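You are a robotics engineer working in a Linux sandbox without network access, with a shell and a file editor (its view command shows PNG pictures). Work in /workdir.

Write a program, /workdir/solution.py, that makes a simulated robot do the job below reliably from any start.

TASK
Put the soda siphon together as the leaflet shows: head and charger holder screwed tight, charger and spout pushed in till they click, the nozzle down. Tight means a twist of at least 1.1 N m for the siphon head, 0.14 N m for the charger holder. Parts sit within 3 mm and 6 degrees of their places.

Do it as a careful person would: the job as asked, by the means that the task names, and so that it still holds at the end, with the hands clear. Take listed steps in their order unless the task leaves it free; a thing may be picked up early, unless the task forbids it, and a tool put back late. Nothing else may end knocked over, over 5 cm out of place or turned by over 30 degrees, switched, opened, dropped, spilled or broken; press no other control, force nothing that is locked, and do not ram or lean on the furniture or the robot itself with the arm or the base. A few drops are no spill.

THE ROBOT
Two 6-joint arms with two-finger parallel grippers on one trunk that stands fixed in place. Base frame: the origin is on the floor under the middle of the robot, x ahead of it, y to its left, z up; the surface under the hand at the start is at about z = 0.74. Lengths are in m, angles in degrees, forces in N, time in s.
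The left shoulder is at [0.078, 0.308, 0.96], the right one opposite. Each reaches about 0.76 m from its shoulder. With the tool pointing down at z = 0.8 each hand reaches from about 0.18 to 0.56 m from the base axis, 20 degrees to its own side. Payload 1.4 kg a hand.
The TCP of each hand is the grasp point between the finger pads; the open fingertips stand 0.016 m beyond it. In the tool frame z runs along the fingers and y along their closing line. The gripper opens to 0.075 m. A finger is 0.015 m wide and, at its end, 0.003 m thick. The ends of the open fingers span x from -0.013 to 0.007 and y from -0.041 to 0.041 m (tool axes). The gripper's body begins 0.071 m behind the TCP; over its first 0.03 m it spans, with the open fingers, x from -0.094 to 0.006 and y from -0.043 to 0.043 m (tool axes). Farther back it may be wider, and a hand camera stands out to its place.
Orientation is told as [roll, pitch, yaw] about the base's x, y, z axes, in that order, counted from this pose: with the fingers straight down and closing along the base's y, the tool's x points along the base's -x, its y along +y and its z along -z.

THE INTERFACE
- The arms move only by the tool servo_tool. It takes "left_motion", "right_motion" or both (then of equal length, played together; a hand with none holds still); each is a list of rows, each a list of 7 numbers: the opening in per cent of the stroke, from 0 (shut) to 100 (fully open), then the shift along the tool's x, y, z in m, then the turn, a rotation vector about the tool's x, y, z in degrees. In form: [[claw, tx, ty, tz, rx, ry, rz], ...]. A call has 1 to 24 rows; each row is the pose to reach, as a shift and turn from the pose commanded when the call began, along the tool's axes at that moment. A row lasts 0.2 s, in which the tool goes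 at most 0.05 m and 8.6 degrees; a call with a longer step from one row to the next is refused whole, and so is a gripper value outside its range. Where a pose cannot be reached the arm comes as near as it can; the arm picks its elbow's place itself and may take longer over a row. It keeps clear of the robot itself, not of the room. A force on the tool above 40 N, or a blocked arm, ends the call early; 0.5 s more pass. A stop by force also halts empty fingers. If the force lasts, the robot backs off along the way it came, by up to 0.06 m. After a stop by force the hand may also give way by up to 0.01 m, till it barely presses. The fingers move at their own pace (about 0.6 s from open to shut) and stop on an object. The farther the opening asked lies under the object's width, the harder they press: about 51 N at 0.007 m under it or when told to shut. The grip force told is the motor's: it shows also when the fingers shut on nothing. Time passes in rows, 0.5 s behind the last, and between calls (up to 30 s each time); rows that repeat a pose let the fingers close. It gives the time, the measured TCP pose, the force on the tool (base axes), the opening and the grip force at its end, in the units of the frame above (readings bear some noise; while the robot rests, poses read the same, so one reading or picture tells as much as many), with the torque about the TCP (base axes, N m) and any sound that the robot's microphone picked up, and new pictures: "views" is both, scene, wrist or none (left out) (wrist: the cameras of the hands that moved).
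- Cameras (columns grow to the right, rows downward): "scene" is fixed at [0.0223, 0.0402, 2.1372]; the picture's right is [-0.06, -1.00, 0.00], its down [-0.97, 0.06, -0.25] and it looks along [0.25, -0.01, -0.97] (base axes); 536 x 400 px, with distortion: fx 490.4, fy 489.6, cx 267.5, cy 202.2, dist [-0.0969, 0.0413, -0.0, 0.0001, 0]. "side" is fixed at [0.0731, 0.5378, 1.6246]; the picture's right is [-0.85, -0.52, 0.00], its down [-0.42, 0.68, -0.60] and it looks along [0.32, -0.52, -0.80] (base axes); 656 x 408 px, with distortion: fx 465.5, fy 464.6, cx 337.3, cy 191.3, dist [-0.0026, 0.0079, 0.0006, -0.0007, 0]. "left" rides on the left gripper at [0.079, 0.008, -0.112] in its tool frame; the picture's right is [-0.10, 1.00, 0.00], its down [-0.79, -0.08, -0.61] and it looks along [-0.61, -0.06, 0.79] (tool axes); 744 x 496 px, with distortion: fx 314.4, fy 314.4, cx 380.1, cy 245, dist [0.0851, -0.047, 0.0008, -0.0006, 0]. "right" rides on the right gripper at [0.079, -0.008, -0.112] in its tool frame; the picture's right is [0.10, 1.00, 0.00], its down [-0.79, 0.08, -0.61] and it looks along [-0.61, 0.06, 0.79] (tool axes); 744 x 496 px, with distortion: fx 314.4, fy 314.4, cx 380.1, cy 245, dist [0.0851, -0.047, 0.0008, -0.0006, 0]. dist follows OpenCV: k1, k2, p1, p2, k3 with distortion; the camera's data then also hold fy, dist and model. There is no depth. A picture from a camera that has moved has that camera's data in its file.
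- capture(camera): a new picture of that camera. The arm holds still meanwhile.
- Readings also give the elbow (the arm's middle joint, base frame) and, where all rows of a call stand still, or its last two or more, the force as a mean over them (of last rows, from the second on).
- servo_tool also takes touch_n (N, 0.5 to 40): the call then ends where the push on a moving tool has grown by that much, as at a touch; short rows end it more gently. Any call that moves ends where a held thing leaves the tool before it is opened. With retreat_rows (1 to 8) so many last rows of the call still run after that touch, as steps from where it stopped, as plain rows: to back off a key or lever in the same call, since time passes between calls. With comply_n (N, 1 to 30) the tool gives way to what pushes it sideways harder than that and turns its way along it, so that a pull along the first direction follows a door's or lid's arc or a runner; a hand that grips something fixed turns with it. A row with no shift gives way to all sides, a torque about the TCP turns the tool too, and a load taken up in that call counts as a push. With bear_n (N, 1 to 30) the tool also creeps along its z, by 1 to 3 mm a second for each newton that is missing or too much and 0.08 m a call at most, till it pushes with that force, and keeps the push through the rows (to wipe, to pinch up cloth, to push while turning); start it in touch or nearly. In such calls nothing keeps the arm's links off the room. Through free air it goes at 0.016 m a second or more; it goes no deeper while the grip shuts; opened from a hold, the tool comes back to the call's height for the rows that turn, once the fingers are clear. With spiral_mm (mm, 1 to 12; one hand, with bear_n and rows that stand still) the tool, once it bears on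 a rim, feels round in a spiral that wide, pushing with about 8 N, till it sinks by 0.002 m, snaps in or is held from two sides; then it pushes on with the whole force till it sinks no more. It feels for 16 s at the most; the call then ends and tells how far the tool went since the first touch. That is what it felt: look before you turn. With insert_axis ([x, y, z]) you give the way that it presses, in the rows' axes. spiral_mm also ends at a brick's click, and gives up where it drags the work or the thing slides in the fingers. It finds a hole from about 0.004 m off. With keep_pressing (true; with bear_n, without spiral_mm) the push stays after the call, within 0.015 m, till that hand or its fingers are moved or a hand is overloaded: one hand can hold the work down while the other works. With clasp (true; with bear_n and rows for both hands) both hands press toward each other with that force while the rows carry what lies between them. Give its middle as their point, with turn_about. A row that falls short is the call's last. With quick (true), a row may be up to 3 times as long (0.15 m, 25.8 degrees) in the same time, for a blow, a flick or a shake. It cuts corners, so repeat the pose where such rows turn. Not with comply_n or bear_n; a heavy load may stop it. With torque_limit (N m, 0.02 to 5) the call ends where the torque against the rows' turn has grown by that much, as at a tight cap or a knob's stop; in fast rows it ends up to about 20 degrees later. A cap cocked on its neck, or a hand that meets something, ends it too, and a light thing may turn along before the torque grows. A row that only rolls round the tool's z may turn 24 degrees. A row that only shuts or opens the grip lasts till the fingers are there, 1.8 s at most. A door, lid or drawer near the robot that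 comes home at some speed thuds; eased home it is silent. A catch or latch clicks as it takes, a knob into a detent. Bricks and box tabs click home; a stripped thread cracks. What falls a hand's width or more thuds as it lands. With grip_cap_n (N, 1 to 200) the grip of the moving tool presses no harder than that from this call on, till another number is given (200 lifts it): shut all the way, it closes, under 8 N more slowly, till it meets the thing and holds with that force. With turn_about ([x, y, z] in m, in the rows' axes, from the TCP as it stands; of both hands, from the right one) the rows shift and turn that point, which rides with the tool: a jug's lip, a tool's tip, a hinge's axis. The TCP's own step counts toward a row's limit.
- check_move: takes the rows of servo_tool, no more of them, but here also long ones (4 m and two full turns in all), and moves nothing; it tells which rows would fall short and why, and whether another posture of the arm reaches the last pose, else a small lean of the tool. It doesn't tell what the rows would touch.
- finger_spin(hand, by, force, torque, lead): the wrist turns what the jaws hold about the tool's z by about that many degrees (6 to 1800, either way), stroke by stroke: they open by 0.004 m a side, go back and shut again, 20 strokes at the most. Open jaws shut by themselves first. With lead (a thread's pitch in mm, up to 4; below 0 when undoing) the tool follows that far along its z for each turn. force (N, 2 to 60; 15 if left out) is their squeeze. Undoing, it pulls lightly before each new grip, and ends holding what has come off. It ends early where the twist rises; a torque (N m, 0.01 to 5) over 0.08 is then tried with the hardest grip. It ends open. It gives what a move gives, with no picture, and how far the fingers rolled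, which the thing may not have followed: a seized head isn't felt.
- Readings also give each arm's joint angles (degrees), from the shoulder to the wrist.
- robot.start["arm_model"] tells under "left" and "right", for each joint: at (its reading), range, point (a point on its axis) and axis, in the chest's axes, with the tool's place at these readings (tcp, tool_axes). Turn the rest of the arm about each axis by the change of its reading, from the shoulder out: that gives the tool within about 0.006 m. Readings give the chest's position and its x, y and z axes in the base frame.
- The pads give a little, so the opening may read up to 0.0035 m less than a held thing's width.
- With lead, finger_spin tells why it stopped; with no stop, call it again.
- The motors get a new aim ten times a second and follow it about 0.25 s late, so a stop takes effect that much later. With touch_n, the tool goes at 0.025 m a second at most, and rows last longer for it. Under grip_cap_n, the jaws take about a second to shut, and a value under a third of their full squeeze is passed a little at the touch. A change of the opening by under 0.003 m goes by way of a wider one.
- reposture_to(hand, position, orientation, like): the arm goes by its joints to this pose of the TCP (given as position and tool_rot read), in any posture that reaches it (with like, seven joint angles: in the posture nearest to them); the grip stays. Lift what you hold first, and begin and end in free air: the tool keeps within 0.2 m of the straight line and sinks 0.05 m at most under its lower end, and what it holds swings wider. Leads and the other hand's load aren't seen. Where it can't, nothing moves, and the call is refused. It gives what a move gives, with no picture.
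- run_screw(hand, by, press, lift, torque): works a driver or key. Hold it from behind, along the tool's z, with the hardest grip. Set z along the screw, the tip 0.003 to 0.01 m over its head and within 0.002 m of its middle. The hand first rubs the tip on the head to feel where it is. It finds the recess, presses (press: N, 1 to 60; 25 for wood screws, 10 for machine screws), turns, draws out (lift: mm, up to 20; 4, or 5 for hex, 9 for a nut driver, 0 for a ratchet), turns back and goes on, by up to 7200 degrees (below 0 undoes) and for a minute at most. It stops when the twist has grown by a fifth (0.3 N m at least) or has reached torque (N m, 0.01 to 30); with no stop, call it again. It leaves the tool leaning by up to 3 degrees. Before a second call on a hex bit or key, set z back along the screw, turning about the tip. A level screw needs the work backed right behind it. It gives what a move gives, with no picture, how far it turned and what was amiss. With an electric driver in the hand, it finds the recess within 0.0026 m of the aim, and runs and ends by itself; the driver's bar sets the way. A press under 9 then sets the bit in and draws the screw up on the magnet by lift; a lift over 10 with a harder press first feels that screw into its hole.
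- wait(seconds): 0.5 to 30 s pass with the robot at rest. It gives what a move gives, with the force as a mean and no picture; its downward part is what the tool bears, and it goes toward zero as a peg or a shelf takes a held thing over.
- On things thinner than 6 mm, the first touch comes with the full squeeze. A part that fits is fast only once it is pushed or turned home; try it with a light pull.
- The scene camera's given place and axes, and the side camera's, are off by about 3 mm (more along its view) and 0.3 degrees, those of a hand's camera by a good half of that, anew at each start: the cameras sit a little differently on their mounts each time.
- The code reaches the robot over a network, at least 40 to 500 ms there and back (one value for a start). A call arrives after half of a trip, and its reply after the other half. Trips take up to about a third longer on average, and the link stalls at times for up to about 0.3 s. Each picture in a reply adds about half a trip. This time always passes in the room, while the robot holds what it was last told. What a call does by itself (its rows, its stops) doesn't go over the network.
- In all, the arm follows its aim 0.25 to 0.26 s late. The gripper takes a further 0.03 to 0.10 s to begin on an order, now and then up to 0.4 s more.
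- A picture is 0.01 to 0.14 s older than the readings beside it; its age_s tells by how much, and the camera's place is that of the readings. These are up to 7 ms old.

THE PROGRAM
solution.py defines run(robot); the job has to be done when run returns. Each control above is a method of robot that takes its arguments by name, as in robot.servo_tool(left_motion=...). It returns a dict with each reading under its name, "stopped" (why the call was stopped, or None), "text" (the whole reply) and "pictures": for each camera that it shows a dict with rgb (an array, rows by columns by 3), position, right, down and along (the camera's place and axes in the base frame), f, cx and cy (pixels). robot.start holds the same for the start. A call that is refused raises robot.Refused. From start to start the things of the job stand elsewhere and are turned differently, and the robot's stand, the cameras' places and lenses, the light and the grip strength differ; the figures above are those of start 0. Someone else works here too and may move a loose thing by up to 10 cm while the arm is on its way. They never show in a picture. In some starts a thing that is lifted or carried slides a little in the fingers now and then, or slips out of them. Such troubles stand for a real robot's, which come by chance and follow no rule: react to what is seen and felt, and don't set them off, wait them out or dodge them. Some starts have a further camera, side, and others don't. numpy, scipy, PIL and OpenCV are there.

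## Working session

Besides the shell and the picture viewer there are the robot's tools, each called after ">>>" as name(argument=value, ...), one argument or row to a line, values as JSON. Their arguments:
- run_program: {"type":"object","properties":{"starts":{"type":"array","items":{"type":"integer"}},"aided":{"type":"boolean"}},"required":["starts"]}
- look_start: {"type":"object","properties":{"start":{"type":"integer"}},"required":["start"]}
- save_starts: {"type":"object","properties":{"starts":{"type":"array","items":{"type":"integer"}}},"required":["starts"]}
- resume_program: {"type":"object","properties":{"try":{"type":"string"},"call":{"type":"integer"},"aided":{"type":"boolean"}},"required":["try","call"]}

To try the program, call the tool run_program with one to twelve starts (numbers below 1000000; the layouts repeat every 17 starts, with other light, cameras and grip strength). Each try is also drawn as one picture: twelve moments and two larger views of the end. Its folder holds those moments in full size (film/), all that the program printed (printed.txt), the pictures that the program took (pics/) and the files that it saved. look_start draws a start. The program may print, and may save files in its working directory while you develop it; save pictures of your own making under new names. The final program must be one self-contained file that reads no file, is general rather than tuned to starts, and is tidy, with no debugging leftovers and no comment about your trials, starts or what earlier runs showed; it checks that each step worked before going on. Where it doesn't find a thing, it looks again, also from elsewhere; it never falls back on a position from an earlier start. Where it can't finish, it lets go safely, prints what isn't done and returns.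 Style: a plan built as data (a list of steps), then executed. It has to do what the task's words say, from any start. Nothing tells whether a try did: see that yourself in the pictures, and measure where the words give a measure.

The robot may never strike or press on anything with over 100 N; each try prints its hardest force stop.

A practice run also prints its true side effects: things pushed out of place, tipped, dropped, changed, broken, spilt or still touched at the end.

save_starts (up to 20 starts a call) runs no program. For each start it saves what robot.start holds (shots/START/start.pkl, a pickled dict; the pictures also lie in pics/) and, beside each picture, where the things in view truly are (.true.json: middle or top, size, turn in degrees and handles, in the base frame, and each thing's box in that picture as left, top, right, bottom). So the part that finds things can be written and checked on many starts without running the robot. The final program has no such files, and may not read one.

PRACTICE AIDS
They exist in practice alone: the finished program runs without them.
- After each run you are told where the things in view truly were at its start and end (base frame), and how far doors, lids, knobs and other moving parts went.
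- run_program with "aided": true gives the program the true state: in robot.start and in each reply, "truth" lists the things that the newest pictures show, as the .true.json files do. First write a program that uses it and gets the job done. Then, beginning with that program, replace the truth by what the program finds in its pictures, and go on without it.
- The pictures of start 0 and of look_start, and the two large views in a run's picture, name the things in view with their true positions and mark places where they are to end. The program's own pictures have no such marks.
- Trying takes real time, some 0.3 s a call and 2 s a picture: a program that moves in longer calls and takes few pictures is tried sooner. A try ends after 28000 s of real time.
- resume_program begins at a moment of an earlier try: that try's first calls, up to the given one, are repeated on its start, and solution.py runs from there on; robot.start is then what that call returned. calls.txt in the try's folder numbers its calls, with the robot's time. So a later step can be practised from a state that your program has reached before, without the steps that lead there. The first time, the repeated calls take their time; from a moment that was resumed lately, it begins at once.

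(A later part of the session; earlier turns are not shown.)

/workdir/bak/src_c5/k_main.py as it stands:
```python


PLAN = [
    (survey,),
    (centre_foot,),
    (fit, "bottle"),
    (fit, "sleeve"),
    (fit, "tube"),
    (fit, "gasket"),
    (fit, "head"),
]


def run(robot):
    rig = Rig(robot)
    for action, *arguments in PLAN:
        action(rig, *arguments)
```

```bash
cd /workdir && cat src/h_motion.py
```

```text
# ---------------------------------------------------------------- moving

STROKE = 0.075
STIFFNESS = np.array([80, 80, 80, 10, 10, 10])


class Trouble(Exception):
    """A step did not go as planned."""


class Drive:
    """The command of an arm's joints. They stick: a moving joint trails its command by middle +- band."""

    def __init__(self, q):
        self.command, self.known = q, True
        self.trail = np.radians([[0, 0.35], [-0.1, 0.95], [-0.15, 0.8], [0, 0.62], [0, 0.6], [0, 0.55]])
        self.P = np.tile(np.diag(np.radians([0.25, 0.15]) ** 2), (6, 1, 1))
        self.heading = np.zeros(6)

    def edge(self, heading):
        return self.trail[:, 0] + heading * self.trail[:, 1]

    def lead(self, q, change):
        """How far the command must run ahead for the joints to go on from q by this change."""
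        heading, lag = np.sign(change), self.command - q
        edge = self.edge(heading)
        taken_up = (heading == self.heading) & ((lag - edge) * heading > -0.5 * self.trail[:, 1])
        known = np.where(taken_up | ((lag - edge) * heading > 0), lag, edge - heading * np.radians(0.1))
        lead = edge + (known - edge) * np.exp(-np.abs(change) / np.radians(2))
        return np.where(np.abs(change) > np.radians(0.02), lead, lag)

    def learn(self, before, q):
        """Takes in where the joints came to rest after a move in free air."""
        moved, lag = np.abs(q - before) > np.radians(0.12), self.command - q
        self.heading = np.where(moved, np.sign(q - before), self.heading)
        if not self.known:
            self.command, self.known = q + np.where(moved, self.edge(self.heading), np.clip(lag, self.edge(-1), self.edge(1))), True
            self.P[:, 0, 0] += np.radians(0.25) ** 2
            return
        self.P += np.diag(np.radians([0.025, 0.012]) ** 2) * min(1 + effort(before, q), 30)
        H = np.c_[np.ones(6), self.heading] * moved[:, None]
        PH = rotate(self.P, H)
        gain = PH / (dot(H, PH) + np.radians(0.15) ** 2)[:, None]
        self.trail += gain * np.clip(lag - self.edge(self.heading), -0.015, 0.015)[:, None]
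        self.trail[:, 1] = np.clip(self.trail[:, 1], np.radians(0.15), np.radians(1.8))
        self.P -= gain[:, :, None] * PH[:, None, :]

    def lose(self, q):
        """The robot has changed the command by itself."""
        self.command, self.known, self.heading = q + self.trail[:, 0], False, np.zeros(6)


class Rig:
    """The robot with what is known of it, and its moves in true poses."""

    def __init__(self, robot):
        self.robot = robot
        self.chains = {side: Chain(robot.start, side) for side in SIDES}
        self.belief, self.widths = Belief(self.chains), {}
        self.eyes = Eyes(self.belief, self.widths, {})
        self.claw = {side: 100.0 for side in SIDES}
        self.grips, self.missing, self.heard, self.spot = {}, {}, "", None
        self.read(robot.start)
        self.drives = {side: Drive(self.belief.q[side]) for side in SIDES}

    def read(self, reply):
        self.reply = reply
        for side in SIDES:
            self.belief.moved(side, self.chains[side].read(reply))
            self.widths[side] = reply[side + "_width"]

    def call(self, name, **arguments):
        try:
            reply = getattr(self.robot, name)(**arguments)
        except self.robot.Refused as refusal:
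            raise Trouble(f"the robot refused a call ({refusal})") from None
        self.heard += str(reply.get("heard") or "")
        if "clock" in reply:
            self.read(reply)
        return reply

    def lose(self, name):
        """A thing has to be looked for, near where it last was."""
        self.missing[name] = apply(self.belief.pose(name), SHAPES[name].centre)
        self.belief.forget(name)

    def feel_grips(self):
        """Fingers that have shut all the way have lost what they held."""
        for side in [side for side in self.grips if self.widths[side] < 2.5 * MM]:
            name = self.belief.load(side)
            del self.grips[side]
            if name:
                self.lose(name)
            raise Trouble(f"the {name or 'siphon'} has slipped out of the fingers")

    def picture(self, side):
        return self.call("capture", camera=side)["pictures"][side]

    def commands(self, side, path, pace):
        """Joint commands, one to a row, that take the arm along a path of postures in spite of its sticking."""
        chain, drive = self.chains[side], copy.copy(self.drives[side])
        last, rows = self.belief.q[side], []
        for corner in path:
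            change = corner - last
            dense = chain.frames(last + np.linspace(0, 1, 9)[:, None] * change)[0]
            steps = twist_to(dense[:-1], dense[1:])
            size = 8 * max(norm(steps[:, :3]).max() / 0.04, np.degrees(norm(steps[:, 3:]).max()) / 7)
            count = int(max(size, effort(last, corner) / 8) / pace) + 1
            part = last + np.arange(1, count + 1)[:, None] / count * change + drive.lead(last, change)
            first = twist_to(*chain.frames(np.array([drive.command, part[0]]))[0])
            if norm(first[:3]) > 0.047 or np.degrees(norm(first[3:])) > 8.1:
                rows += list(np.linspace(drive.command, part[0], 4)[1:-1])
            rows += list(part)
            last, drive.command, drive.heading = corner, part[-1], np.sign(change)
        return np.array(rows)

    def rows(self, side, commands):
        now, *poses = self.chains[side].frames(np.vstack([self.drives[side].command, commands]))[0]
        steps = inverse(now) @ np.array(poses)
        return np.c_[np.full(len(steps), self.claw[side]), origin(steps), np.degrees(rot_log(axes(steps)))].tolist()

    def play(self, commands, **options):
        """Sends equally many commands to one arm or both; False if the call fell short."""
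        for i in range(0, len(next(iter(commands.values()))), 24):
            motions = {side + "_motion": self.rows(side, rows[i:i + 24]) for side, rows in commands.items()}
            reply = self.call("servo_tool", **motions, **options)
            done = not reply["stopped"] and "out of reach" not in reply["text"]
            for side, rows in commands.items():
                self.drives[side].command = rows[i:i + 24][-1]
                if not done:
                    self.drives[side].lose(self.belief.q[side])
            self.feel_grips()
            if not done:
                return False
        return True

    def follow(self, side, path, pace=0.8, free=True, rest=2, **options):
        """Runs along a path of postures. In free air the joints' lag is learnt from the readings."""
        path = np.vstack([self.belief.q[side], path])
        commands = self.commands(side, path[1:], pace)
        done = self.play({side: np.vstack([commands] + [commands[-1]] * rest)}, **options)
        if done and free and rest:
            self.drives[side].learn(path[-2], self.belief.q[side])
        return done

    def strain(self, side, force=(0, 0, 0), at=(0, 0, 0), torque=(0, 0, 0)):
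        """What the command needs in addition for the hand to exert a force at a point of the room, and a torque."""
        q = self.belief.q[side]
        J = self.chains[side].jacobian(q + self.belief.joint_errors(side, q))[1]
        return np.r_[force, torque + np.cross(at - origin(self.belief.pose(side)), force)] @ J / STIFFNESS

    def ramp(self, goals, rest=2):
        """Changes the commands of one arm or both evenly."""
        count = max(int(effort(self.drives[side].command, goal) / 2) + 1 for side, goal in goals.items())
        share = np.minimum(np.arange(1, count + rest + 1) / count, 1)[:, None]
        return self.play({side: self.drives[side].command * (1 - share) + goal * share for side, goal in goals.items()})

    def relax(self, *sides):
        """The arms cease to press."""
        self.ramp({side: self.belief.q[side] + self.drives[side].trail[:, 0] for side in sides})
        for side in sides:
            self.drives[side].heading = np.zeros(6)

    def miss(self, side, goal, point=(0, 0, 0)):
        """How far a point of the tool is from where it would be at the goal, and the tool's turn, in mm and degrees."""
        now = self.belief.pose(side)
        return (apply(now, point) - apply(goal, point)) / MM, np.degrees(norm(twist_to(now, goal)[3:]))

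    def line(self, side, goal, step=0.03):
        """Postures on the straight way of the tool to a pose."""
        now = self.belief.pose(side)
        twist = twist_to(now, goal)
        count = int(max(norm(twist[:3]) / step, np.degrees(norm(twist[3:])) / 15)) + 1
        path, room = self.belief.posture(side, nudged(now, twist * np.arange(1, count + 1)[:, None] / count))
        if room.min() < -1.5:
            raise Trouble(f"the {side} hand cannot reach its goal")
        return path

    def go(self, side, goal, pace=0.5, **options):
        """Straight to a pose."""
        return self.follow(side, self.line(side, goal), pace, **options)

    def trim(self, side, goal, mm, point=(0, 0, 0), loose=Z, tries=6):
        """Small moves until a point of the tool is within mm of its place, or within 2.5 mm along loose.
        Shoulder and elbow can only jump, so the wrist does the finest part."""
        for _ in range(tries):
            off, angle = self.miss(side, goal, point)
            across = np.eye(3) - np.outer(loose, loose)
            if abs(off @ loose) > 2.5 or angle > 1.5:
                self.go(side, goal, 0.15)
                continue
            if norm(across @ off) < mm:
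                return True
            q = self.belief.q[side]
            T, J = self.chains[side].jacobian(q)
            reach = across @ (carry(rotate(axes(T), point)) @ J)[:3, 3:5]
            change = np.linalg.solve(reach.T @ reach + 0.03 ** 2 * np.eye(2), -reach.T @ off * MM)
            if np.degrees(norm(change)) > 1.2:
                self.go(side, goal, 0.15)
                continue
            change[norm(reach.T) * np.abs(change) < 0.4 * mm * MM] = 0
            self.follow(side, q + np.r_[0, 0, 0, change, 0], 0.3)
        return False

    def travel(self, side, goal, pace=0.8):
        """Through free air to a posture."""
        for _ in range(3):
            width = max(self.widths[side], self.claw[side] / 100 * STROKE)
            path = route(Room(self.belief, self.widths, side, width), self.belief.q[side], goal)
            if path is None:
                break
            for i, corner in enumerate(path, 1):
                if not self.follow(side, corner, pace, rest=2 * (i == len(path))):
                    break
            else:
                return
        raise Trouble(f"the {side} arm finds no free way")

    def grip(self, side, width):
        """Sets the opening; 0 shuts the fingers on what is between them."""
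        self.claw[side] = float(np.clip(width / STROKE * 100, 0, 100))
        return self.play({side: np.array([self.drives[side].command] * 2)})
```

```bash
cd /workdir && cat src/j_job.py src/k_main.py
```

```text
# ---------------------------------------------------------------- looking round

SURVEY = [(0.25, 0.32, 0, 0), (0.38, 0.33, 12, 0), (0.38, 0.17, 15, 30), (0.26, 0.13, 0, 10)]
RESTLESS = spread((0.25, 0.25, 0.02), (0.02, 0.02, 0.1))
PUSHED = spread((2.5, 2.5, 0.1), (0.1, 0.1, 2))
SLIPPED = spread(1.2, (2, 5, 2))


def park(rig, side):
    """A free hand goes out of the way."""
    goal = rig.belief.posture(side, PARKED[side])[0]
    if side not in rig.grips and effort(rig.belief.q[side], goal) > 8:
        rig.travel(side, goal)


def survey(rig):
    """Both hands photograph the table in turn."""
    belief, shots = rig.belief, []
    for side in sorted(SIDES, key=lambda s: -abs(belief.pose(s)[1, 3])):
        park(rig, side)
    for side in SIDES:
        for x, y, tilt, yaw in SURVEY:
            tool = pose((x, y * OUTWARD[side], 0.99), tool_turns([tilt], [-yaw * OUTWARD[side]])[0])
            rig.travel(side, belief.posture(side, tool)[0])
            shots.append(Shot(rig.eyes, side, rig.picture(side)))
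        park(rig, side)
    read_survey(rig.eyes, shots)
    rig.missing = {name: origin(belief.pose("leaflet")) - 0.18 * X for name in MARKS if name not in belief.local}


def look(rig, side, name=None):
    """Takes a picture and brings the belief up to date. Tells whether the thing named is seen, or None if unsure."""
    belief = rig.belief
    view = rig.eyes.view(side, rig.picture(side))
    for thing in belief.things():
        if belief.parent[thing] is None and thing != "leaflet":
            belief.loosen(thing, RESTLESS)
    rig.eyes.track_fingers(view)
    seen = rig.eyes.track_all(view)
    return name and (seen[name] or rig.eyes.track_widely(view, name) or seen[name])


def locate(rig, name):
    """Looks for a thing from one place after another, first where it last was."""
    belief, last, shots = rig.belief, rig.missing[name], []
    hold(rig, None)
    middle = origin(belief.pose("leaflet")) - 0.18 * X
    places = [middle + (x, y, 0) for x in (-0.1, 0.08) for y in np.arange(-0.3, 0.31, 0.12)]
    for place in [np.r_[last[:2], TABLE]] + sorted(places, key=lambda p: norm(p - last)):
        points = place + np.array(box((-0.04, 0.04), (-0.04, 0.04), (0.02,)))
        side = min(SIDES, key=lambda s: -place[1] * OUTWARD[s])
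        if not shots:
            for hand in SIDES:
                rise(rig, hand)
        park(rig, OTHER[side])
        q = viewpoint(rig, side, points, distances=(0.33, 0.4), tilts=(8, 22, 35))
        if q is not None:
            rig.travel(side, q)
            shots.append(Shot(rig.eyes, side, rig.picture(side)))
            rig.eyes.track_all(shots[-1].recall(rig.eyes))
            if len(shots) > 1 and find_in_shots(rig.eyes, shots[:-4:-1], name):
                del rig.missing[name]
                return
    raise Trouble(f"the {name} is nowhere to be seen")


def rise(rig, side):
    """A low hand goes straight up, as far as there is room."""
    hand, room = rig.belief.pose(side), Room(rig.belief, rig.widths, side)
    goals = rig.belief.eased(side, shifted(hand, np.arange(0.03, 0.97 - hand[2, 3], 0.03)[:, None] * Z))
    if len(goals):
        free = np.isfinite(np.cumsum(rate(room, goals[:, None])))
        if free.any():
            rig.go(side, goals[free][-1])


# ---------------------------------------------------------------- taking and putting

def grasp(rig, side, name, grip, taken):
    """Brings the open hand to a part, watching it, and shuts the fingers on it."""
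    belief = rig.belief
    tool = lambda back: backed(belief.pose(name) @ taken, back)
    rig.claw[side] = grip.opening() / STROKE * 100
    rig.travel(side, belief.posture(side, belief.eased(side, tool(STAND_OFF)))[0])
    belief.loosen(belief.root(name), PUSHED)
    for back, pace in ((0.012, 0.35), (0, 0.2)):
        expected, seen = origin(tool(0)), look(rig, side, name)
        if seen is False or (back and not seen):
            back_off(rig, side)
            if belief.parent[name] is None:
                rig.lose(name)
            raise Trouble(f"the {name} is not where it was")
        if norm(origin(tool(0)) - expected) > 0.02:
            raise Trouble(f"the {name} has moved")
        rig.go(side, belief.eased(side, tool(back)) if back else tool(0), pace)
    rig.trim(side, tool(0), 1.2, tries=3)
    rig.grip(side, 0)
    if not -5 < rig.widths[side] / MM - grip.width < 3.5:
        let_go(rig, side, grip.opening())
        raise Trouble(f"the fingers did not close on the {name}")
    rig.grips[side] = grip


def back_off(rig, side):
    hand = rig.belief.pose(side)
    for goal in (rig.belief.eased(side, backed(hand, 0.04)), shifted(hand, 0.04 * Z)):
        if rig.belief.posture(side, goal)[1] > 0:
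            return rig.go(side, goal, 0.3)


def let_go(rig, side, width):
    rig.grips.pop(side, None)
    rig.grip(side, width)
    back_off(rig, side)


def hold(rig, grip):
    """The helping hand steadies the siphon with this grip; with None it lets go."""
    belief = rig.belief
    if rig.grips.get(HELPER) is grip or belief.load(HELPER):
        return
    if HELPER in rig.grips:
        let_go(rig, HELPER, rig.grips[HELPER].opening())
    if grip:
        cost, taken = choose_hold(rig, grip)
        if not np.isfinite(cost):
            raise Trouble("the helping hand cannot get at the siphon")
        park(rig, WORKER)
        grasp(rig, HELPER, "bottle", grip, taken)
    belief.loosen("foot", PUSHED)
    belief.loosen("bottle", spread((0.5, 0.5, 0.1), 0.7))
    look(rig, HELPER)


def take(rig, name, choice):
    """Lifts a part."""
    belief, side, grip = rig.belief, choice.side, choice.grip
    if not np.isfinite(choice.cost):
        raise Trouble(f"no hand can take the {name} to its place")
    park(rig, OTHER[side])
    belief.local[name] = belief.local[name] @ choice.spin
    grasp(rig, side, name, grip, choice.grasp)
    lift, middle = LIFT + bool(belief.parent[name]) * PARTS[name].entry * MM, apply(choice.grasp, grip.middle())
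    belief.attach(name, side)
    belief.loosen(name, spread((0.7, 3, 0.5), (2, 1, 2)), middle)
    belief.tie(name, side, middle, (0, 0, 0), [1], 0.3)
    rig.go(side, shifted(belief.pose(side), lift * Z), pace=0.3)
    check_hold(rig, side)


def check_hold(rig, side):
    """Sees how the part lies in the fingers now."""
    belief, name = rig.belief, rig.belief.load(side)
    belief.loosen(name, SLIPPED, apply(inverse(belief.local[name]), rig.grips[side].middle()))
    look(rig, side, name)


def rate_held(rig, side, goals, entry):
    name = rig.belief.load(side)
    return rate_placings(rig, side, name, rig.grips[side], inverse(rig.belief.local[name])[None], goals, entry)[0]


def hover(rig, side, frame, seats, entry):
    """Carries a held part to just before the best of its seats; returns the tool's pose as a function of the way left."""
    belief, name = rig.belief, rig.belief.load(side)
    cost = rate_held(rig, side, belief.pose(frame) @ seats, entry)
    if not np.isfinite(cost.min()):
        raise Trouble(f"the {name} cannot be put down as it is held")
    chosen = seats[cost.argmin()]
    out = -np.array(PARTS[name].way) if entry else axes(chosen).T @ Z
    tool = lambda left: belief.pose(frame) @ chosen @ pose(out * left * MM) @ inverse(belief.local[name])
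    rig.travel(side, belief.posture(side, tool(entry + HOVER / MM))[0])
    if frame:
        belief.loosen(belief.root(frame), PUSHED)
    check_hold(rig, side)
    return tool


def set_down(rig, side, goals):
    """Puts a held part on the table."""
    belief, name = rig.belief, rig.belief.load(side)
    tool = hover(rig, side, None, goals, 0)
    rig.go(side, tool(4), pace=0.3)
    rig.go(side, tool(-1), pace=0.15, free=False)
    belief.attach(name, None)
    let_go(rig, side, (rig.grips[side].width + 12) * MM)
    belief.loosen(name, spread(2, 3))
    if goals[0][2, 2] > 0.99:
        belief.tie(name, None, (0, 0, 0), (0, 0, TABLE), [2], 0.1, (Z, Z), 0.1)
    if look(rig, side, name) is False:
        rig.lose(name)
        raise Trouble(f"the {name} did not stay where it was put")


def move(rig, name, goals):
    """Puts a part elsewhere on the table."""
    choice = choose(rig, name, goals)
    take(rig, name, choice)
    set_down(rig, choice.side, goals)


# ---------------------------------------------------------------- fitting

def doubt_across(belief, name):
    """The covariance of a part's leading end against its base, across its way and in the room's axes."""
    part = PARTS[name]
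    way = rotate(axes(part.seat), part.way)
    across = axes(belief.pose(part.base)) @ (np.eye(3) - np.outer(way, way))
    return across @ belief.doubt(name, part.base) @ across.T


def watch(rig, side, name, later):
    """A free hand goes where its camera shows best how a part meets its base."""
    belief = rig.belief
    if side in rig.grips:
        return
    points = np.array([origin(belief.pose(name)), apply(belief.pose(name), SHAPES[name].centre)])
    doubt = doubt_across(belief, name)
    q = viewpoint(rig, side, points, doubt * (3 * MM) ** 2 / np.trace(doubt), belief.stack(PARTS[name].base), later)
    if q is not None:
        rig.claw[side] = 100.0
        rig.travel(side, q)
        look(rig, side)


def line_up(rig, side, name, tool):
    """Moves and looks until the part's leading end is right before its seat."""
    belief, part, other = rig.belief, PARTS[name], OTHER[side]
    way, left = rotate(axes(belief.pose(name)), part.way), part.entry + 4
    watch(rig, other, name, belief.posture(side, tool(0))[0])
    rig.go(side, tool(left), pace=0.3)
    for slack in np.linspace(1, 1.6, 7):
        rig.trim(side, tool(left), part.play / 4, origin(belief.local[name]), way, tries=4)
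        look(rig, side, name)
        look(rig, other)
        off, angle = rig.miss(side, tool(left), origin(belief.local[name]))
        if np.sqrt(np.linalg.eigvalsh(doubt_across(belief, name))[-1]) > slack * (0.35 + part.play / 3.5) * MM:
            watch(rig, other, name, belief.posture(side, tool(0))[0])
        elif norm(cross(off, way)) < slack * part.play / 2.5 and angle < 2 * slack:
            return
    raise Trouble(f"the {name} does not line up with its place")


def enter(rig, side, name, tool):
    """Leads the part home, seeing on the way that it does go in."""
    belief, part = rig.belief, PARTS[name]
    for left, pace in ((part.entry - 8, 0.12), (part.over, 0.25)):
        rig.go(side, tool(left), pace, free=False)
        belief.loosen(name, SLIPPED / 9, apply(inverse(belief.local[name]), rig.grips[side].middle()))
        look(rig, side)
        look(rig, OTHER[side])
        off = apply(inverse(belief.pose(part.base) @ part.seat), origin(belief.pose(name))) / MM
        if -off @ part.way > max(left, 0) + 5 or (left > part.over and norm(cross(off, np.array(part.way))) > part.play + 2):
            raise Trouble(f"the {name} does not go in")


def press_home(rig, side, name):
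    """Pushes harder and harder until the part clicks, while the other hand pushes back."""
    belief, other = rig.belief, OTHER[side]
    way, at = rotate(axes(belief.pose(name)), PARTS[name].way), origin(belief.pose(name))
    slack = {hand: rig.drives[hand].command for hand in SIDES}
    for push in np.arange(3, 19, 3)[:, None] * way:
        clicked = "snap" in rig.heard
        back = rig.strain(other, -push, at) + rig.strain(other, push * Z, origin(belief.pose("bottle")))
        if not rig.ramp({side: slack[side] + rig.strain(side, push, at), other: slack[other] + back}) or clicked:
            break
    rig.ramp({side: belief.q[side] + rig.drives[side].trail[:, 0], other: slack[other]})
    if "snap" not in rig.heard:
        raise Trouble(f"the {name} does not click")


def settle(belief, name, rows=(0, 1, 2)):
    """The part is known to sit on its base."""
    part = PARTS[name]
    mouth = -np.array(part.way) * part.entry * MM
    belief.tie(name, part.base, mouth, apply(part.seat, mouth), list(rows), 0.7, (Z, Z), 1.0)


def insert(rig, side, name):
    """Puts a held part on its base, and sees that it sits there."""
    belief, part = rig.belief, PARTS[name]
    tool = hover(rig, side, part.base, part.seats(), part.entry)
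    try:
        line_up(rig, side, name, tool)
        rig.heard = ""
        enter(rig, side, name, tool)
        if part.snaps:
            press_home(rig, side, name)
    except Trouble:
        if belief.load(side):
            rig.go(side, tool(part.entry + 10), pace=0.2)
        raise
    belief.attach(name, part.base)
    let_go(rig, side, (rig.grips[side].width + 12) * MM)
    belief.local[name] = belief.local[name] @ pose(np.array(part.way) * max(part.over, 0) * 0.7 * MM)
    belief.loosen(name, spread((0.7, 0.7, 2 + part.over / 3), 2), -np.array(part.way) * part.entry * MM)
    if not part.snaps:
        if not any([look(rig, side, name), look(rig, OTHER[side], name)]):
            rig.lose(name)
        if not seated(belief, name):
            raise Trouble(f"the {name} does not sit in its place")
    settle(belief, name)


# ---------------------------------------------------------------- screwing

def wind(rig, name, thread, degrees):
    """Turns a gripped part clockwise along its thread until it is tight, or by so many degrees.
    Returns how far it went before it began to bind, and the greatest twist."""
    belief, drive, sense = rig.belief, rig.drives[WORKER], np.sign(degrees)
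    hand, axis = belief.pose(WORKER), pose(origin(belief.pose(name)))

    def postures(angles):
        screw = pose(-np.outer(2 + thread.pitch * angles / 360, Z) * MM, turn(Z, -sense * angles))
        return belief.posture(WORKER, axis @ screw @ inverse(axis) @ hand)[0]

    aim, went, careful, twists = 0.0, 0.0, 0, [0.0]
    while aim < abs(degrees) and max(twists) < thread.aim and np.sum(np.array(twists) > thread.enough) < 5:
        last, aim = aim, min(aim + (thread.step if careful else 50), abs(degrees))
        if careful:
            done = rig.ramp({WORKER: drive.command + np.diff(postures(np.array([last, aim])), axis=0)[0]})
        else:
            done = rig.follow(WORKER, postures(np.linspace(last, aim, 6)[1:]), 0.6, free=False,
                              torque_limit=thread.snug + 0.04)
        turned = (40 - sense * np.degrees(angle_about(Z, hand[:3, 1], belief.pose(WORKER)[:3, 1]))) % 360 - 40
        twists.append(rig.reply[WORKER + "_ft_torque"][2] - drive.edge(1)[5] * STIFFNESS[5])
        careful = 3 if not done or twists[-1] > thread.snug else max(careful - 1, 0)
        aim = aim if done else max(turned, last + 1)
        went = turned if max(twists[:-1]) < 0.5 else went
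    return sense * went, max(twists)


def stroke(rig, name, thread, wanted):
    """Takes hold of a part on its thread, turns it and lets go; returns the greatest twist."""
    belief = rig.belief
    taken, degrees = choose_stroke(rig, name, thread.grip, wanted)
    grasp(rig, WORKER, name, thread.grip, taken)
    turned, twist = wind(rig, name, thread, degrees)
    rig.relax(WORKER)
    sunk = min(thread.pitch * turned / 360, max(off_seat(belief, name)[0] + thread.travel, 0))
    belief.local[name] = belief.local[name] @ seat(0, 0, -sunk, -turned)
    belief.loosen(name, spread((0.3, 0.3, 0.7), (0.5, 0.5, 4 + 6 * twist)))
    belief.loosen("foot", PUSHED)
    settle(belief, name, (0, 1))
    let_go(rig, WORKER, thread.grip.opening())
    look(rig, WORKER, name)
    return twist


# ---------------------------------------------------------------- the steps

def find_all(rig):
    for name in list(rig.missing):
        locate(rig, name)


def place_foot(rig):
    """Clears a spot that both hands reach well, and stands the foot on it."""
    belief = rig.belief
    rig.spot, in_the_way = choose_spot(belief)
    for name in in_the_way:
        move(rig, name, free_place(rig, name))
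    if norm(rig.spot - origin(belief.pose("foot"))) > 0.008:
        move(rig, "foot", pose(rig.spot) @ SPINS)
    if norm(rig.spot - origin(belief.pose("foot"))) > 0.012:
        raise Trouble("the foot is not on its spot")


def fit(rig, name):
    """Brings a part to its seat, by way of another place on the table if no one grasp will do."""
    belief, part = rig.belief, PARTS[name]
    sides = (WORKER,) if part.hold else SIDES
    seats = lambda: belief.pose(part.base) @ part.seats()
    if belief.parent[name] in SIDES and not np.isfinite(rate_held(rig, belief.parent[name], seats(), part.entry).min()):
        set_down(rig, belief.parent[name], free_place(rig, name, sides))
    if belief.parent[name] not in SIDES:
        if seated(belief, name) and not part.snaps:
            return
        if choose(rig, name, seats(), part.entry, sides).cost > 25:
            hold(rig, None)
            move(rig, name, free_place(rig, name, sides))
        hold(rig, part.hold)
        take(rig, name, choose(rig, name, seats(), part.entry, sides))
    insert(rig, belief.parent[name], name)


def screw(rig, name):
    """Turns a part, stroke by stroke, until it is tight and all the way down."""
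    thread = THREADS[name]
    hold(rig, thread.hold)
    if not any(stroke(rig, name, thread, 360) >= thread.enough for _ in range(14)):
        raise Trouble(f"the {name} does not get tight")
    look(rig, HELPER)
    if not seated(rig.belief, name, thread.travel):
        raise Trouble(f"the {name} binds before it is down")


def swivel(rig):
    """Turns the whole siphon until its lever points to the helping hand, which then can hold it by the collar."""
    belief = rig.belief
    hold(rig, None)
    park(rig, HELPER)
    along = (belief.pose("bottle") @ choose_hold(rig, COLLAR, without=["head"])[1])[:3, 2]
    yaw = np.clip(np.degrees(np.arctan2(along[0], -along[1])), -55, -25)
    for _ in range(4):
        by = (yaw_of(belief.pose("head")) - yaw + 180) % 360 - 180
        if abs(by) < 7:
            return
        stroke(rig, "head", dataclasses.replace(THREADS["head"], pitch=0), by)
    raise Trouble("the siphon does not turn")


def stand_clear(rig):
    hold(rig, None)
    for side in SIDES:
        park(rig, side)


def tidy_up(rig, keep=()):
    """After a mishap: the hands give up what the step does not need, and what is lost is looked for."""
    belief = rig.belief
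    for side, grip in list(rig.grips.items()):
        if belief.load(side) and belief.load(side) not in keep:
            set_down(rig, side, free_place(rig, belief.load(side)))
        elif side == WORKER and not belief.load(side):
            rig.relax(side)
            let_go(rig, side, grip.opening())
    find_all(rig)


PLAN = [
    ("look over the table", survey),
    ("stand the foot in the middle", place_foot),
    ("set the bottle in the foot", fit, "bottle"),
    ("put the sleeve in the neck", fit, "sleeve"),
    ("put the riser tube in", fit, "tube"),
    ("lay the gasket on the tube", fit, "gasket"),
    ("set the head on the bottle", fit, "head"),
    ("screw the head tight", screw, "head"),
    ("turn the siphon toward the hands", swivel),
    ("push the spout in", fit, "spout"),
    ("push the charger in", fit, "charger"),
    ("set the holder over the charger", fit, "holder"),
    ("screw the holder tight", screw, "holder"),
    ("take the hands away", stand_clear),
]
TRIES = 6


def attempt(rig, action, arguments):
    """Tries a step until it works; False if it does not."""
    for _ in range(TRIES):
        try:
            tidy_up(rig, arguments)
            action(rig, *arguments)
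            return True
        except Trouble as trouble:
            print(f"Trouble: {trouble}.")
    return False


def run(robot):
    rig = Rig(robot)
    for number, (_, action, *arguments) in enumerate(PLAN):
        if not attempt(rig, action, arguments):
            rig.missing.clear()
            attempt(rig, stand_clear, ())
            print("Not done:", "; ".join(step[0] for step in PLAN[number:]))
            return
    print("The siphon is put together.")
```

```bash
cd /workdir && cat src/i_plan.py src/b_shapes.py
```

```text
# ---------------------------------------------------------------- the parts, and where to take them

@dataclasses.dataclass(frozen=True)
class Grip:
    """The middle between the fingers' contacts, the width there and how far the fingertips
    reach past it, in mm; and the leans of the tool that suit it, in degrees."""
    at: tuple
    width: float
    bite: float
    tilts: tuple
    cost: float = 0.0
    slant: float = 0.0
    yaw: float = 0.0
    flips: tuple = (0, 180)

    def grasps(self):
        """The tool's poses in the part's axes. A shallow bite is taken with the fingers' leading corner."""
        R = tool_turns(self.tilts, [0], self.flips)
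        corner = max(5.5 - self.bite, 0) * np.clip(-4 * R[:, 2, 0], -1, 1)
        return (pose(np.array(self.at) * MM, turn(Z, self.yaw) @ turn(X, self.slant) @ R)
                @ pose((np.outer(-corner, X) + (self.bite - 16) * Z) * MM))

    def opening(self):
        return min(STROKE, (self.width + 20) * MM)

    def middle(self):
        return (16 - self.bite) * MM * Z


@dataclasses.dataclass(frozen=True)
class Part:
    """How a part is held and how it goes on its base. It enters along its own axis `way`, over `entry` mm,
    with `play` mm to spare at the mouth, and is let go `over` mm short of its seat; below 0 it is pressed.
    Meanwhile the helping hand has the grip `hold` on the siphon."""
    grips: tuple
    base: str = None
    seat: np.ndarray = None
    entry: float = 0.0
    play: float = 0.0
    over: float = 0.0
    way: tuple = (0, 0, -1)
    round: bool = True
    snaps: bool = False
    hold: Grip = None

    def seats(self):
        return self.seat @ (SPINS if self.way[2] else SPINS[:1])


@dataclasses.dataclass(frozen=True)
class Thread:
    """How a part is screwed on: it sinks by `pitch` mm a turn and `travel` mm in all. From a twist of `snug` N m on
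    it is turned in steps of `step` degrees toward a twist of `aim`; `enough` makes it tight."""
    grip: Grip
    hold: Grip
    pitch: float
    travel: float
    snug: float
    enough: float
    aim: float
    step: float


def seat(x, y, z, yaw=0):
    return pose(np.array([x, y, z]) * MM, turn(Z, yaw))


def spins(degrees):
    return pose(R=turn(Z, degrees))


WORKER, HELPER = "right", "left"
BODY = Grip((0, 0, 95), 59.6, 17, (76, 80), flips=(180,))
COLLAR = Grip((0, 0, 164.5), 49.6, 16, (72, 76, 80), flips=(180,))
PARTS = {
    "foot": Part((Grip((0, 35.6, 16), 8.5, 4.5, (0, 15, 30), slant=14),)),
    "bottle": Part((Grip((0, 0, 154), 35.2, 10, (0, 10, 20, 30, 45)), Grip((0, 0, 85), 59.6, 14, (60, 75, 90), 3)),
                   "foot", seat(0, 0, 5), 17, 2.5, -3),
    "sleeve": Part((Grip((0, 0, 53), 35.2, 5, (0, 10, 20, 30, 45, 60, 75)),), "bottle", seat(0, 0, 115), 50, 2.3, 4),
    "tube": Part((Grip((0, 0, 152.5), 29.6, 5, (30, 40, 50, 60, 70, 80, 95)), Grip((0, 0, 112), 8, 6, (60, 85, 110, 125))),
                 "sleeve", seat(0, 0, -94), 150, 5, 9),
    "gasket": Part((Grip((0, 0, 3.6), 32, 2.2, (0, 10, 20, 30)),), "tube", seat(0, 0, 155), 16, 2.2, 0.5),
    "head": Part((Grip((0, 0, 46.5), 36, 4, (0, 10, -10, 20, -20, 30, -30), yaw=90),), "bottle", seat(0, 0, 162), 30, 2.5, -1,
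                 round=False),
    "spout": Part((Grip((-17, 0, 0), 16.2, 5, (0, 10, -10, 20, -20, 30, -30, 45, -45)),), "head", seat(0, -32.3, 45, 90), 12, 1.3, 0,
                  (1, 0, 0), round=False, snaps=True, hold=COLLAR),
    "charger": Part((Grip((0, 0, 42), 17.8, 14, (0, 10, 20, 30, 45)), Grip((0, 0, 45), 17.8, 6.5, (30, 45, 60, 75), 1)),
                    "head", seat(52, 0, 45), 10, 2, 0, snaps=True, hold=COLLAR),
    "holder": Part((Grip((0, 0, 48), 30.2, 13, (0, 10, 20, 30, 45, 60, 75)),), "head", seat(52, 0, 47.3), 63, 2.5, -1,
                   hold=COLLAR),
}
THREADS = {
    "head": Thread(Grip((0, 0, 46.5), 36, 4, (10, 15, 20), yaw=90, flips=(0,)), BODY, 3, 8.6, 0.3, 1.25, 1.5, 5),
    "holder": Thread(Grip((0, 0, 50), 30.2, 10, (10, 15, 20, 25), flips=(0,)), COLLAR, 2, 5.5, 0.1, 0.22, 0.34, 3),
}
SPINS = spins(np.arange(0, 360, 15))
STAND_OFF = 0.055
LIFT = 0.045
HOVER = 0.018
PARKED = {side: pose((0.25, 0.35 * OUTWARD[side], 1.0), tool_turns([8], [0])[0]) for side in SIDES}


def backed(tool, distance):
    return tool @ pose(-distance * Z)


def leaning(tools):
    return degrees_between(tools[..., :3, 2], -Z) / 30


def yaw_of(T):
    return np.degrees(np.arctan2(T[..., 1, 0], T[..., 0, 0]))


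def off_seat(belief, name):
    """How far a part is short of its seat and beside it, in mm, and by how many degrees it leans there."""
    part = PARTS[name]
    T, mouth = inverse(part.seat) @ belief.relative(name, part.base)[0], -np.array(part.way) * part.entry * MM
    off = (apply(T, mouth) - mouth) / MM
    return -off @ part.way, norm(cross(off, np.array(part.way))), degrees_between(T[:3, 2], Z)


def seated(belief, name, sunk=0.0):
    if name not in belief.local or belief.parent[name] != PARTS[name].base:
        return False
    short, beside, lean = off_seat(belief, name)
    return abs(short + sunk) < 3 and beside < 3 and lean < 5


def rate(room, tools, **near):
    """A cost for each row of tool poses; infinite where one is out of reach or too near to something.
    Things named may come as near as given, in mm."""
    q, free = room.belief.posture(room.side, tools)
    free = free.min(-1)
    cost, chosen = np.full(free.shape, np.inf), free > 2
    if chosen.any():
        gaps = room.gaps(q[chosen].reshape(-1, 6)).reshape(chosen.sum(), tools.shape[-3], -1).min(1)
        least, easy = room.needs(4, **near), room.needs(22, **{name: gap + 0.1 for name, gap in near.items()})
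        cost[chosen] = np.where((gaps >= least).all(1), 5 * ramp(free[chosen], 14, 2) ** 2
                                + 6 * (ramp(gaps, easy, least) ** 2).sum(1), np.inf)
    return cost


def room_for(rig, side, **options):
    """The room as it will be with the other arm out of the way, unless that arm is holding something."""
    belief, other = rig.belief.copy(), OTHER[side]
    if other not in rig.grips:
        belief.moved(other, belief.posture(other, PARKED[other])[0])
    return Room(belief, rig.widths, side, **options)


def rate_grasps(rig, side, grip, tools, lift=0.0, without=(), **near):
    """Costs of coming to these tool poses with open fingers, and of lifting from there."""
    stations = [tools, rig.belief.eased(side, backed(tools, STAND_OFF))] + [shifted(tools, lift * Z)] * (lift > 0)
    return rate(room_for(rig, side, width=grip.opening(), without=without), np.stack(stations, -3), **near)


def rate_picks(rig, side, name, grip):
    """For each grasp of a grip, the cost of taking a part with it and the best turn of it about the part."""
    belief, part = rig.belief, PARTS[name]
    T = belief.pose(name)
    turns = spins(np.degrees(np.arctan2(T[2, 1], T[2, 0]))) @ SPINS if part.round else SPINS[:1]
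    tools = T @ turns @ grip.grasps()[:, None]
    near = {other: -2.5 for other in belief.stack(name)} | {"table": 0.3, name: 0.5}
    if name == "spout":
        near["block"] = 0.5
    cost = rate_grasps(rig, side, grip, tools, LIFT, **near) + leaning(tools) + grip.cost
    cost += (abs(T[2, 2]) < 0.7) * 40 * np.abs(tools[..., 2, 1])
    return cost.min(1), turns[cost.argmin(1)]


def rate_placings(rig, side, name, grip, grasps, goals, entry=0):
    """Costs by grasp and by pose that the part may be put in: on its base if it enters there, else on the table."""
    part, tools = PARTS[name], goals @ grasps[:, None]
    out = (-rotate(axes(goals), part.way) if entry else Z) * (entry * MM + HOVER)
    near = {other: -2.5 for other in rig.belief.stack(part.base)} if entry else {}
    stations = [tools, shifted(tools, out / 2), shifted(tools, out), rig.belief.eased(side, backed(tools, 0.04))]
    room = room_for(rig, side, width=(grip.width + 12) * MM, without=[name])
    return rate(room, np.stack(stations, 2), table=0.3, **near) + leaning(tools)


@dataclasses.dataclass
class Choice:
    cost: float
    side: str
    grip: Grip
    grasp: np.ndarray
    spin: np.ndarray


def choose(rig, name, goals, entry=0, sides=SIDES):
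    """The best hand and grasp to take a part and put it in one of the goal poses."""
    choices = []
    for side, grip in itertools.product(sides, PARTS[name].grips):
        cost, turns = rate_picks(rig, side, name, grip)
        cost += rate_placings(rig, side, name, grip, grip.grasps(), goals, entry).min(1)
        choices.append(Choice(cost.min(), side, grip, grip.grasps()[cost.argmin()], turns[cost.argmin()]))
    return min(choices, key=lambda choice: choice.cost)


def choose_hold(rig, grip, without=()):
    """The cost of the best hold on the bottle from the side, and that grasp."""
    grasps = (spins(np.arange(0, 360, 3)) @ grip.grasps()[:, None]).reshape(-1, 4, 4)
    cost = rate_grasps(rig, HELPER, grip, rig.belief.pose("bottle") @ grasps, without=without, bottle=2, head=3, table=6)
    return cost.min(), grasps[cost.argmin()]


def choose_stroke(rig, name, grip, wanted):
    """The grasp from which a part can be turned farthest toward so many degrees clockwise, and how far that is.
    The head leaves room for the fingers on two sides only."""
    turns = -np.sign(wanted) * np.arange(0, 360, 5)
    grasps = spins(turns) @ grip.grasps()[:, None]
    cost = rate_grasps(rig, WORKER, grip, rig.belief.pose(name) @ grasps, without=[name], tube=-9, gasket=-9)
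    ahead = sliding_window_view(np.tile(cost, 2), len(turns), 1)[:, :len(turns)]
    reach = np.minimum(5 * (np.cumsum(ahead, -1) < np.inf).sum(-1) - 5, abs(wanted))
    askew = 0 if PARTS[name].round else np.abs((turns + 90) % 180 - 90)
    merit = np.where(askew <= 20, reach - 1.5 * askew - 2 * cost, -np.inf)
    best = np.unravel_index(merit.argmax(), merit.shape)
    if not np.isfinite(merit[best]) or reach[best] <= 0:
        raise Trouble(f"the hand has no room to turn the {name}")
    return grasps[best], np.sign(wanted) * reach[best]


# ---------------------------------------------------------------- places on the table

def inside_table(belief, points):
    """How far points are from the table's edges; the leaflet stands at the middle of its back."""
    x, y = np.moveaxis(points - origin(belief.pose("leaflet")), -1, 0)[:2]
    return np.minimum(np.minimum(x + 0.355, -x), 0.38 - np.abs(y))


def crowding(belief, name, poses, others):
    """For each pose, the gap that a thing would have to some others and to the table's edges."""
    centres, radii = apply(poses, SHAPES[name].filling[:, :3]), SHAPES[name].filling[:, 3]
    gaps = [SHAPES[other].gap(belief.pose(other), centres, radii, 0.15) for other in others]
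    return np.min(gaps + [inside_table(belief, centres) - radii], (0, -1))


def off_work(name, poses, spots):
    """The gap between a thing and the siphon on its spot, or the hand that holds it while that thing still waits."""
    offsets = (apply(poses, SHAPES[name].filling[:, :3]) - spots[..., None, :]) * [1, 1, 0]
    if name not in PARTS or PARTS[name].hold:
        arm = turn(Z, 60) @ X
        offsets = offsets - np.clip(offsets @ arm, 0, 0.25)[..., None] * arm
    return (norm(offsets) - SHAPES[name].filling[:, 3]).min(-1) - 0.045


def choose_spot(belief):
    """Where to build the siphon, in reach of both hands, and the parts that are in the way there."""
    x, y = (a.ravel() for a in np.meshgrid(np.arange(0.245, 0.375, 0.005), np.arange(-0.13, 0.075, 0.005)))
    spots = np.vstack([origin(belief.pose("foot")), np.c_[x, y, 0 * x + TABLE]])
    cost = norm((spots[:, :2] - (0.30, -0.04)) / (0.05, 0.065)) ** 2 + 2 * (np.arange(len(spots)) > 0)
    cost += 8 * ramp(norm(spots[:, :2] - (0.06, -0.30)), 0.40, 0.48) + 50 * ramp(inside_table(belief, spots), 0.07, 0.045)
    cost += 20 * ramp(belief.pose("leaflet")[0, 3] - spots[:, 0], 0.16, 0.12)
    gaps = {name: off_work(name, belief.pose(name), spots) for name in belief.things() if name not in ("foot", "leaflet")}
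    gaps["block"] = gaps["block"] + 0.005
    for name, gap in gaps.items():
        cost += 2.5 * ramp(gap, 0.05, 0.015) ** 2 + (gap < 0.015) * {"block": 50, "spout": 50, "charger": 8}.get(name, 1.5)
    best = cost.argmin()
    return spots[best], [name for name in PARTS if name in gaps and name != "spout" and gaps[name][best] < 0.015]


def free_place(rig, name, onward=()):
    """Poses on the table that a part can be brought to, and from which one of the onward hands can bring it to its seat."""
    belief, part = rig.belief, PARTS[name]
    rest = LYING.get(name, np.eye(4))
    rest = shifted(rest, -apply(rest, SHAPES[name].centre) * [1, 1, 0])
    x, y = (a.ravel() for a in np.meshgrid(np.arange(0.22, 0.50, 0.025), np.arange(-0.36, 0.37, 0.03)))
    places = pose(np.c_[x, y, 0 * x + TABLE])[:, None] @ SPINS[::2] @ rest
    places = places.reshape(-1, 1, 4, 4) if name in LYING else places
    gaps = np.minimum(crowding(belief, name, places, set(belief.things()) - {name}), off_work(name, places, rig.spot) - 0.015)
    crowded = 8 * ramp(gaps.min(1), 0.06, 0.012) ** 2
    order = np.argsort(crowded + norm(origin(places[:, 0]) - origin(belief.pose(name))) + np.arange(len(places)) % 7 / 3)
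    chosen = order[crowded[order] < 8][:480 // places.shape[1]]
    hand = belief.root(name)
    ends = [[(0, hand, rig.grips[hand], inverse(belief.local[name]))] if hand in SIDES else
            [(cost, side, grip, grasp) for side in SIDES if side not in rig.grips for grip in part.grips
             for cost, grasp in zip(rate_picks(rig, side, name, grip)[0], grip.grasps())]]
    if onward:
        seats = belief.pose(part.base) @ part.seats()
        ends.append([(cost, side, grip, grasp) for side in onward for grip in part.grips for cost, grasp in zip(
            rate_placings(rig, side, name, grip, grip.grasps(), seats, part.entry).min(1) + grip.cost, grip.grasps())])
    total = crowded[chosen] + 3 * norm(origin(places[chosen, 0]) - origin(belief.pose(name)))
    for options in ends:
        total += np.min([cost + rate_placings(rig, side, name, grip, grasp[None], places[chosen].reshape(-1, 4, 4))
                        .reshape(len(chosen), -1).min(1) for cost, side, grip, grasp in sorted(options, key=lambda o: o[0])[:7]], 0)
    if not np.isfinite(total.min(initial=np.inf)):
        raise Trouble(f"there is no place to put the {name} down")
    return places[chosen[total.argmin()]]


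# ---------------------------------------------------------------- places to look from

GAZE = pose(origin(MOUNT) * [1, 0, 1], turn(Y, -21))


def viewpoint(rig, side, points, doubt=None, subject=(), later=None, distances=(0.17, 0.24), tilts=(15, 35, 55, 72)):
    """The posture from which a hand's camera shows some points of a subject unhidden and takes most of the doubt
    away, or None. It stays clear of the other arm, also in the posture that this will take later."""
    belief, other = rig.belief, OTHER[side]
    turns = tool_turns(tilts, np.arange(0, 360, 20), (0, 60, -60, 120, -120))
    gazes = np.concatenate([backed(pose(points.mean(0), turns), distance) for distance in distances])
    tools = gazes @ inverse(GAZE)
    cost = rate(Room(belief, rig.widths, side), tools[:, None])
    if later is not None:
        ahead = belief.copy()
        ahead.moved(other, later)
        cost = np.maximum(cost, rate(Room(ahead, rig.widths, side), tools[:, None]))
    free = np.isfinite(cost)
    if not free.any():
        return None
    q, eyes, along = belief.posture(side, tools[free])[0], origin(gazes[free]), gazes[free][:, :3, 2]
    balls = [np.column_stack(robot_balls(belief, other, belief.q[other], rig.widths[other]))]
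    balls += [np.c_[apply(belief.pose(n), SHAPES[n].filling[:, :3]), SHAPES[n].filling[:, 3]]
              for n in belief.things() if n not in subject]
    balls = np.vstack(balls)
    offsets, spans = balls[:, :3] - points[:, None], (eyes[:, None] - points)[:, :, None]
    nearest = np.clip(dot(offsets, spans) / dot(spans, spans), 0, 1)[..., None] * spans
    cost = cost[free] + 12 * ramp((norm(offsets - nearest) - balls[:, 3]).min(-1), 0.02, 0).mean(1)
    if doubt is not None:
        grain = (norm(eyes - points.mean(0)) * 0.004)[:, None, None]
        told = (np.eye(3) - 0.95 * along[:, :, None] * along[:, None]) / grain ** 2
        left = np.linalg.inv(np.linalg.inv(doubt + (0.1 * MM) ** 2 * np.eye(3)) + told)
        cost += 8 * np.sqrt(np.linalg.eigvalsh(left)[:, -1]) / MM
    return q[np.argmin(cost + effort(belief.q[side], q) / 80)]

SURFACES = ("none", "hand", "black", "black top", "red", "chrome", "white", "white top", "blue",
            "orange", "gold", "gold top", "wood", "hole", "paper")


def rod(a, b, radius, surface):
    length = norm(np.subtract(b, a))
    return Lathe([(0, 0, ""), (radius, 0, surface), (radius, length, surface), (0, length, surface)],
                 a, np.subtract(b, a))


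SHAPES = {
    "foot": Shape(Lathe([(0, 0, ""), (44.9, 0, "black"), (44.9, 4.8, "black"), (35.5, 21.8, "black"),
                         (32.5, 21.8, "black top"), (32.5, 5, "black"), (0, 5, "black top")])),
    "bottle": Shape(Lathe([(0, 0, ""), (26.5, 0, "red"), (29.8, 4, "red"), (29.8, 117, "red"), (28.4, 121.4, "red"),
                           (17.6, 142.7, "red"), (17.6, 165, "chrome"), (14.3, 165, "red"), (14.3, 140, "chrome"),
                           (0, 140, "chrome")])),
    "sleeve": Shape(Lathe([(9.2, 0, ""), (12, 0, "white"), (13.6, 4, "white"), (13.6, 50, "white"), (17.6, 50, "white"),
                           (17.6, 56, "white"), (10.7, 56, "white top"), (9.2, 54, "white top"), (9.2, 0, "white")])),
    "tube": Shape(Lathe([(0, 0, ""), (4, 0, "blue"), (4, 138.5, "blue"), (9, 144.3, "blue"), (9, 150, "blue"),
                         (14.8, 150, "blue"), (14.8, 155, "blue"), (5.3, 155, "blue"), (5.3, 169, "blue"),
                         (4, 171, "blue"), (2.8, 171, "blue"), (0, 171, "hole")])),
    "gasket": Shape(Lathe([(6.2, 0, ""), (16, 0, "orange"), (16, 6.5, "orange"), (6.2, 6.5, "orange"),
                           (6.2, 0, "orange")])),
    "head": Shape(Lathe([(0, 0, ""), (24, 0, "chrome"), (24, 3, "chrome"), (24.8, 3, "black"), (24.8, 19.8, "black"),
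                         (24, 19.8, "black"), (24.5, 22.7, "chrome"), (18, 32, "chrome"),
                         (18, 51, "chrome"), (12, 57.2, "chrome"), (0, 57.2, "chrome")]),
                  Lathe([(0, 10, ""), (9.3, 10, "chrome"), (9.3, 32.3, "chrome"), (5, 32.3, "chrome"), (5, 20, "hole"),
                         (0, 20, "hole")], (0, 0, 45), -Y),
                  Lathe([(0, 27, ""), (13.1, 27, "chrome"), (13.1, 42.2, "chrome"), (10.1, 42.2, "chrome"), (10.1, 53, "gold"),
                         (8.8, 54.4, "gold top"), (6, 54.4, "gold top"), (6, 44, "gold"), (0, 44, "gold")], (52, 0, 0)),
                  rod((0, 3, 58), (0, 23, 63.8), 4.1, "black"), rod((0, 23, 63.8), (0, 41, 49), 4.1, "black"),
                  rod((0, 40.4, 51), (0, 47, 21), 4.1, "black"),
                  blanks=[Hull(box((12, 40), (-5, 5), (31, 41)), "chrome")]),
    "spout": Shape(Lathe([(0, -28, ""), (8.1, -28, "black"), (8.1, 0, "black"), (4.6, 0, "black"), (4.6, 10.2, "black"),
                          (3.7, 12, "black"), (0, 12, "black")], axis=X),
                   Lathe([(0, -27, ""), (4.6, -27, "black"), (4.6, -5, "black"), (7.3, -5, "black"), (7.3, 5, "black"),
                          (5.1, 7, "black"), (0, 7, "black")], (-35.7, 0, 0))),
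    "charger": Shape(Lathe([(0, 0, ""), (4, 0, "gold"), (4, 8.7, "gold"), (8.9, 21, "gold"), (8.9, 57, "gold"),
                            (6.9, 62.5, "gold"), (0, 65.5, "gold")])),
    "holder": Shape(Lathe([(0, 0, ""), (14.2, 0, "black"), (14.2, 34.5, "black"), (15.1, 37, "black"),
                           (15.1, 61.5, "black"), (10.9, 72, "black"), (0, 73, "black")])),
    "block": Shape(Hull(box((-75, 75), (-35, 35), (0, 40)), "wood")),
    "leaflet": Shape(blanks=[Hull(box((0, 170), (-212, 212), (0,)) + box((165,), (-212, 212), (255,)), "paper")]),
}

FINGER = ([(5.5, 0, 16), (-6, 0, 16), (5.5, 2.3, 16), (-6, 2.3, 16), (-11, 0, 8), (5, 0, -8), (5, 8.3, -8),
           (-22, 0, -8), (-22, 4, -8)],
          [(5, 0, -8), (5, 8.3, -8), (-22, 0, -8), (-22, 4, -8), (5, 24.5, -50), (5, 3, -50), (-58, 0, -50),
           (-58, 10, -50)],
          box((5, -94), (2, 25.5), (-50, -68)))


def hand_shape(side, width):
    """The gripper in its tool frame at this opening."""
    half, flip = width / 2 / MM, 1 if side == "right" else -1
    fingers = [[Hull([(x, sign * (half + y), z) for x, y, z in corners], "hand") for corners in FINGER]
               for sign in (-1, 1)]
    slide = Hull(box((4, -40), (-flip * (half + 25), flip * (36 - half)), (-59, -70)), "hand")
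    body = Hull(box((2, -94), (-45, 43), (-69, -101)), "hand")
    wrist = Lathe([(0, -170, ""), (31, -170, "hand"), (31, -90, "hand"), (0, -90, "hand")], (-44, 0, 0))
    return Shape(*fingers[0][:2], *fingers[1][:2], blanks=(fingers[0][2], fingers[1][2], slide, body, wrist))
```

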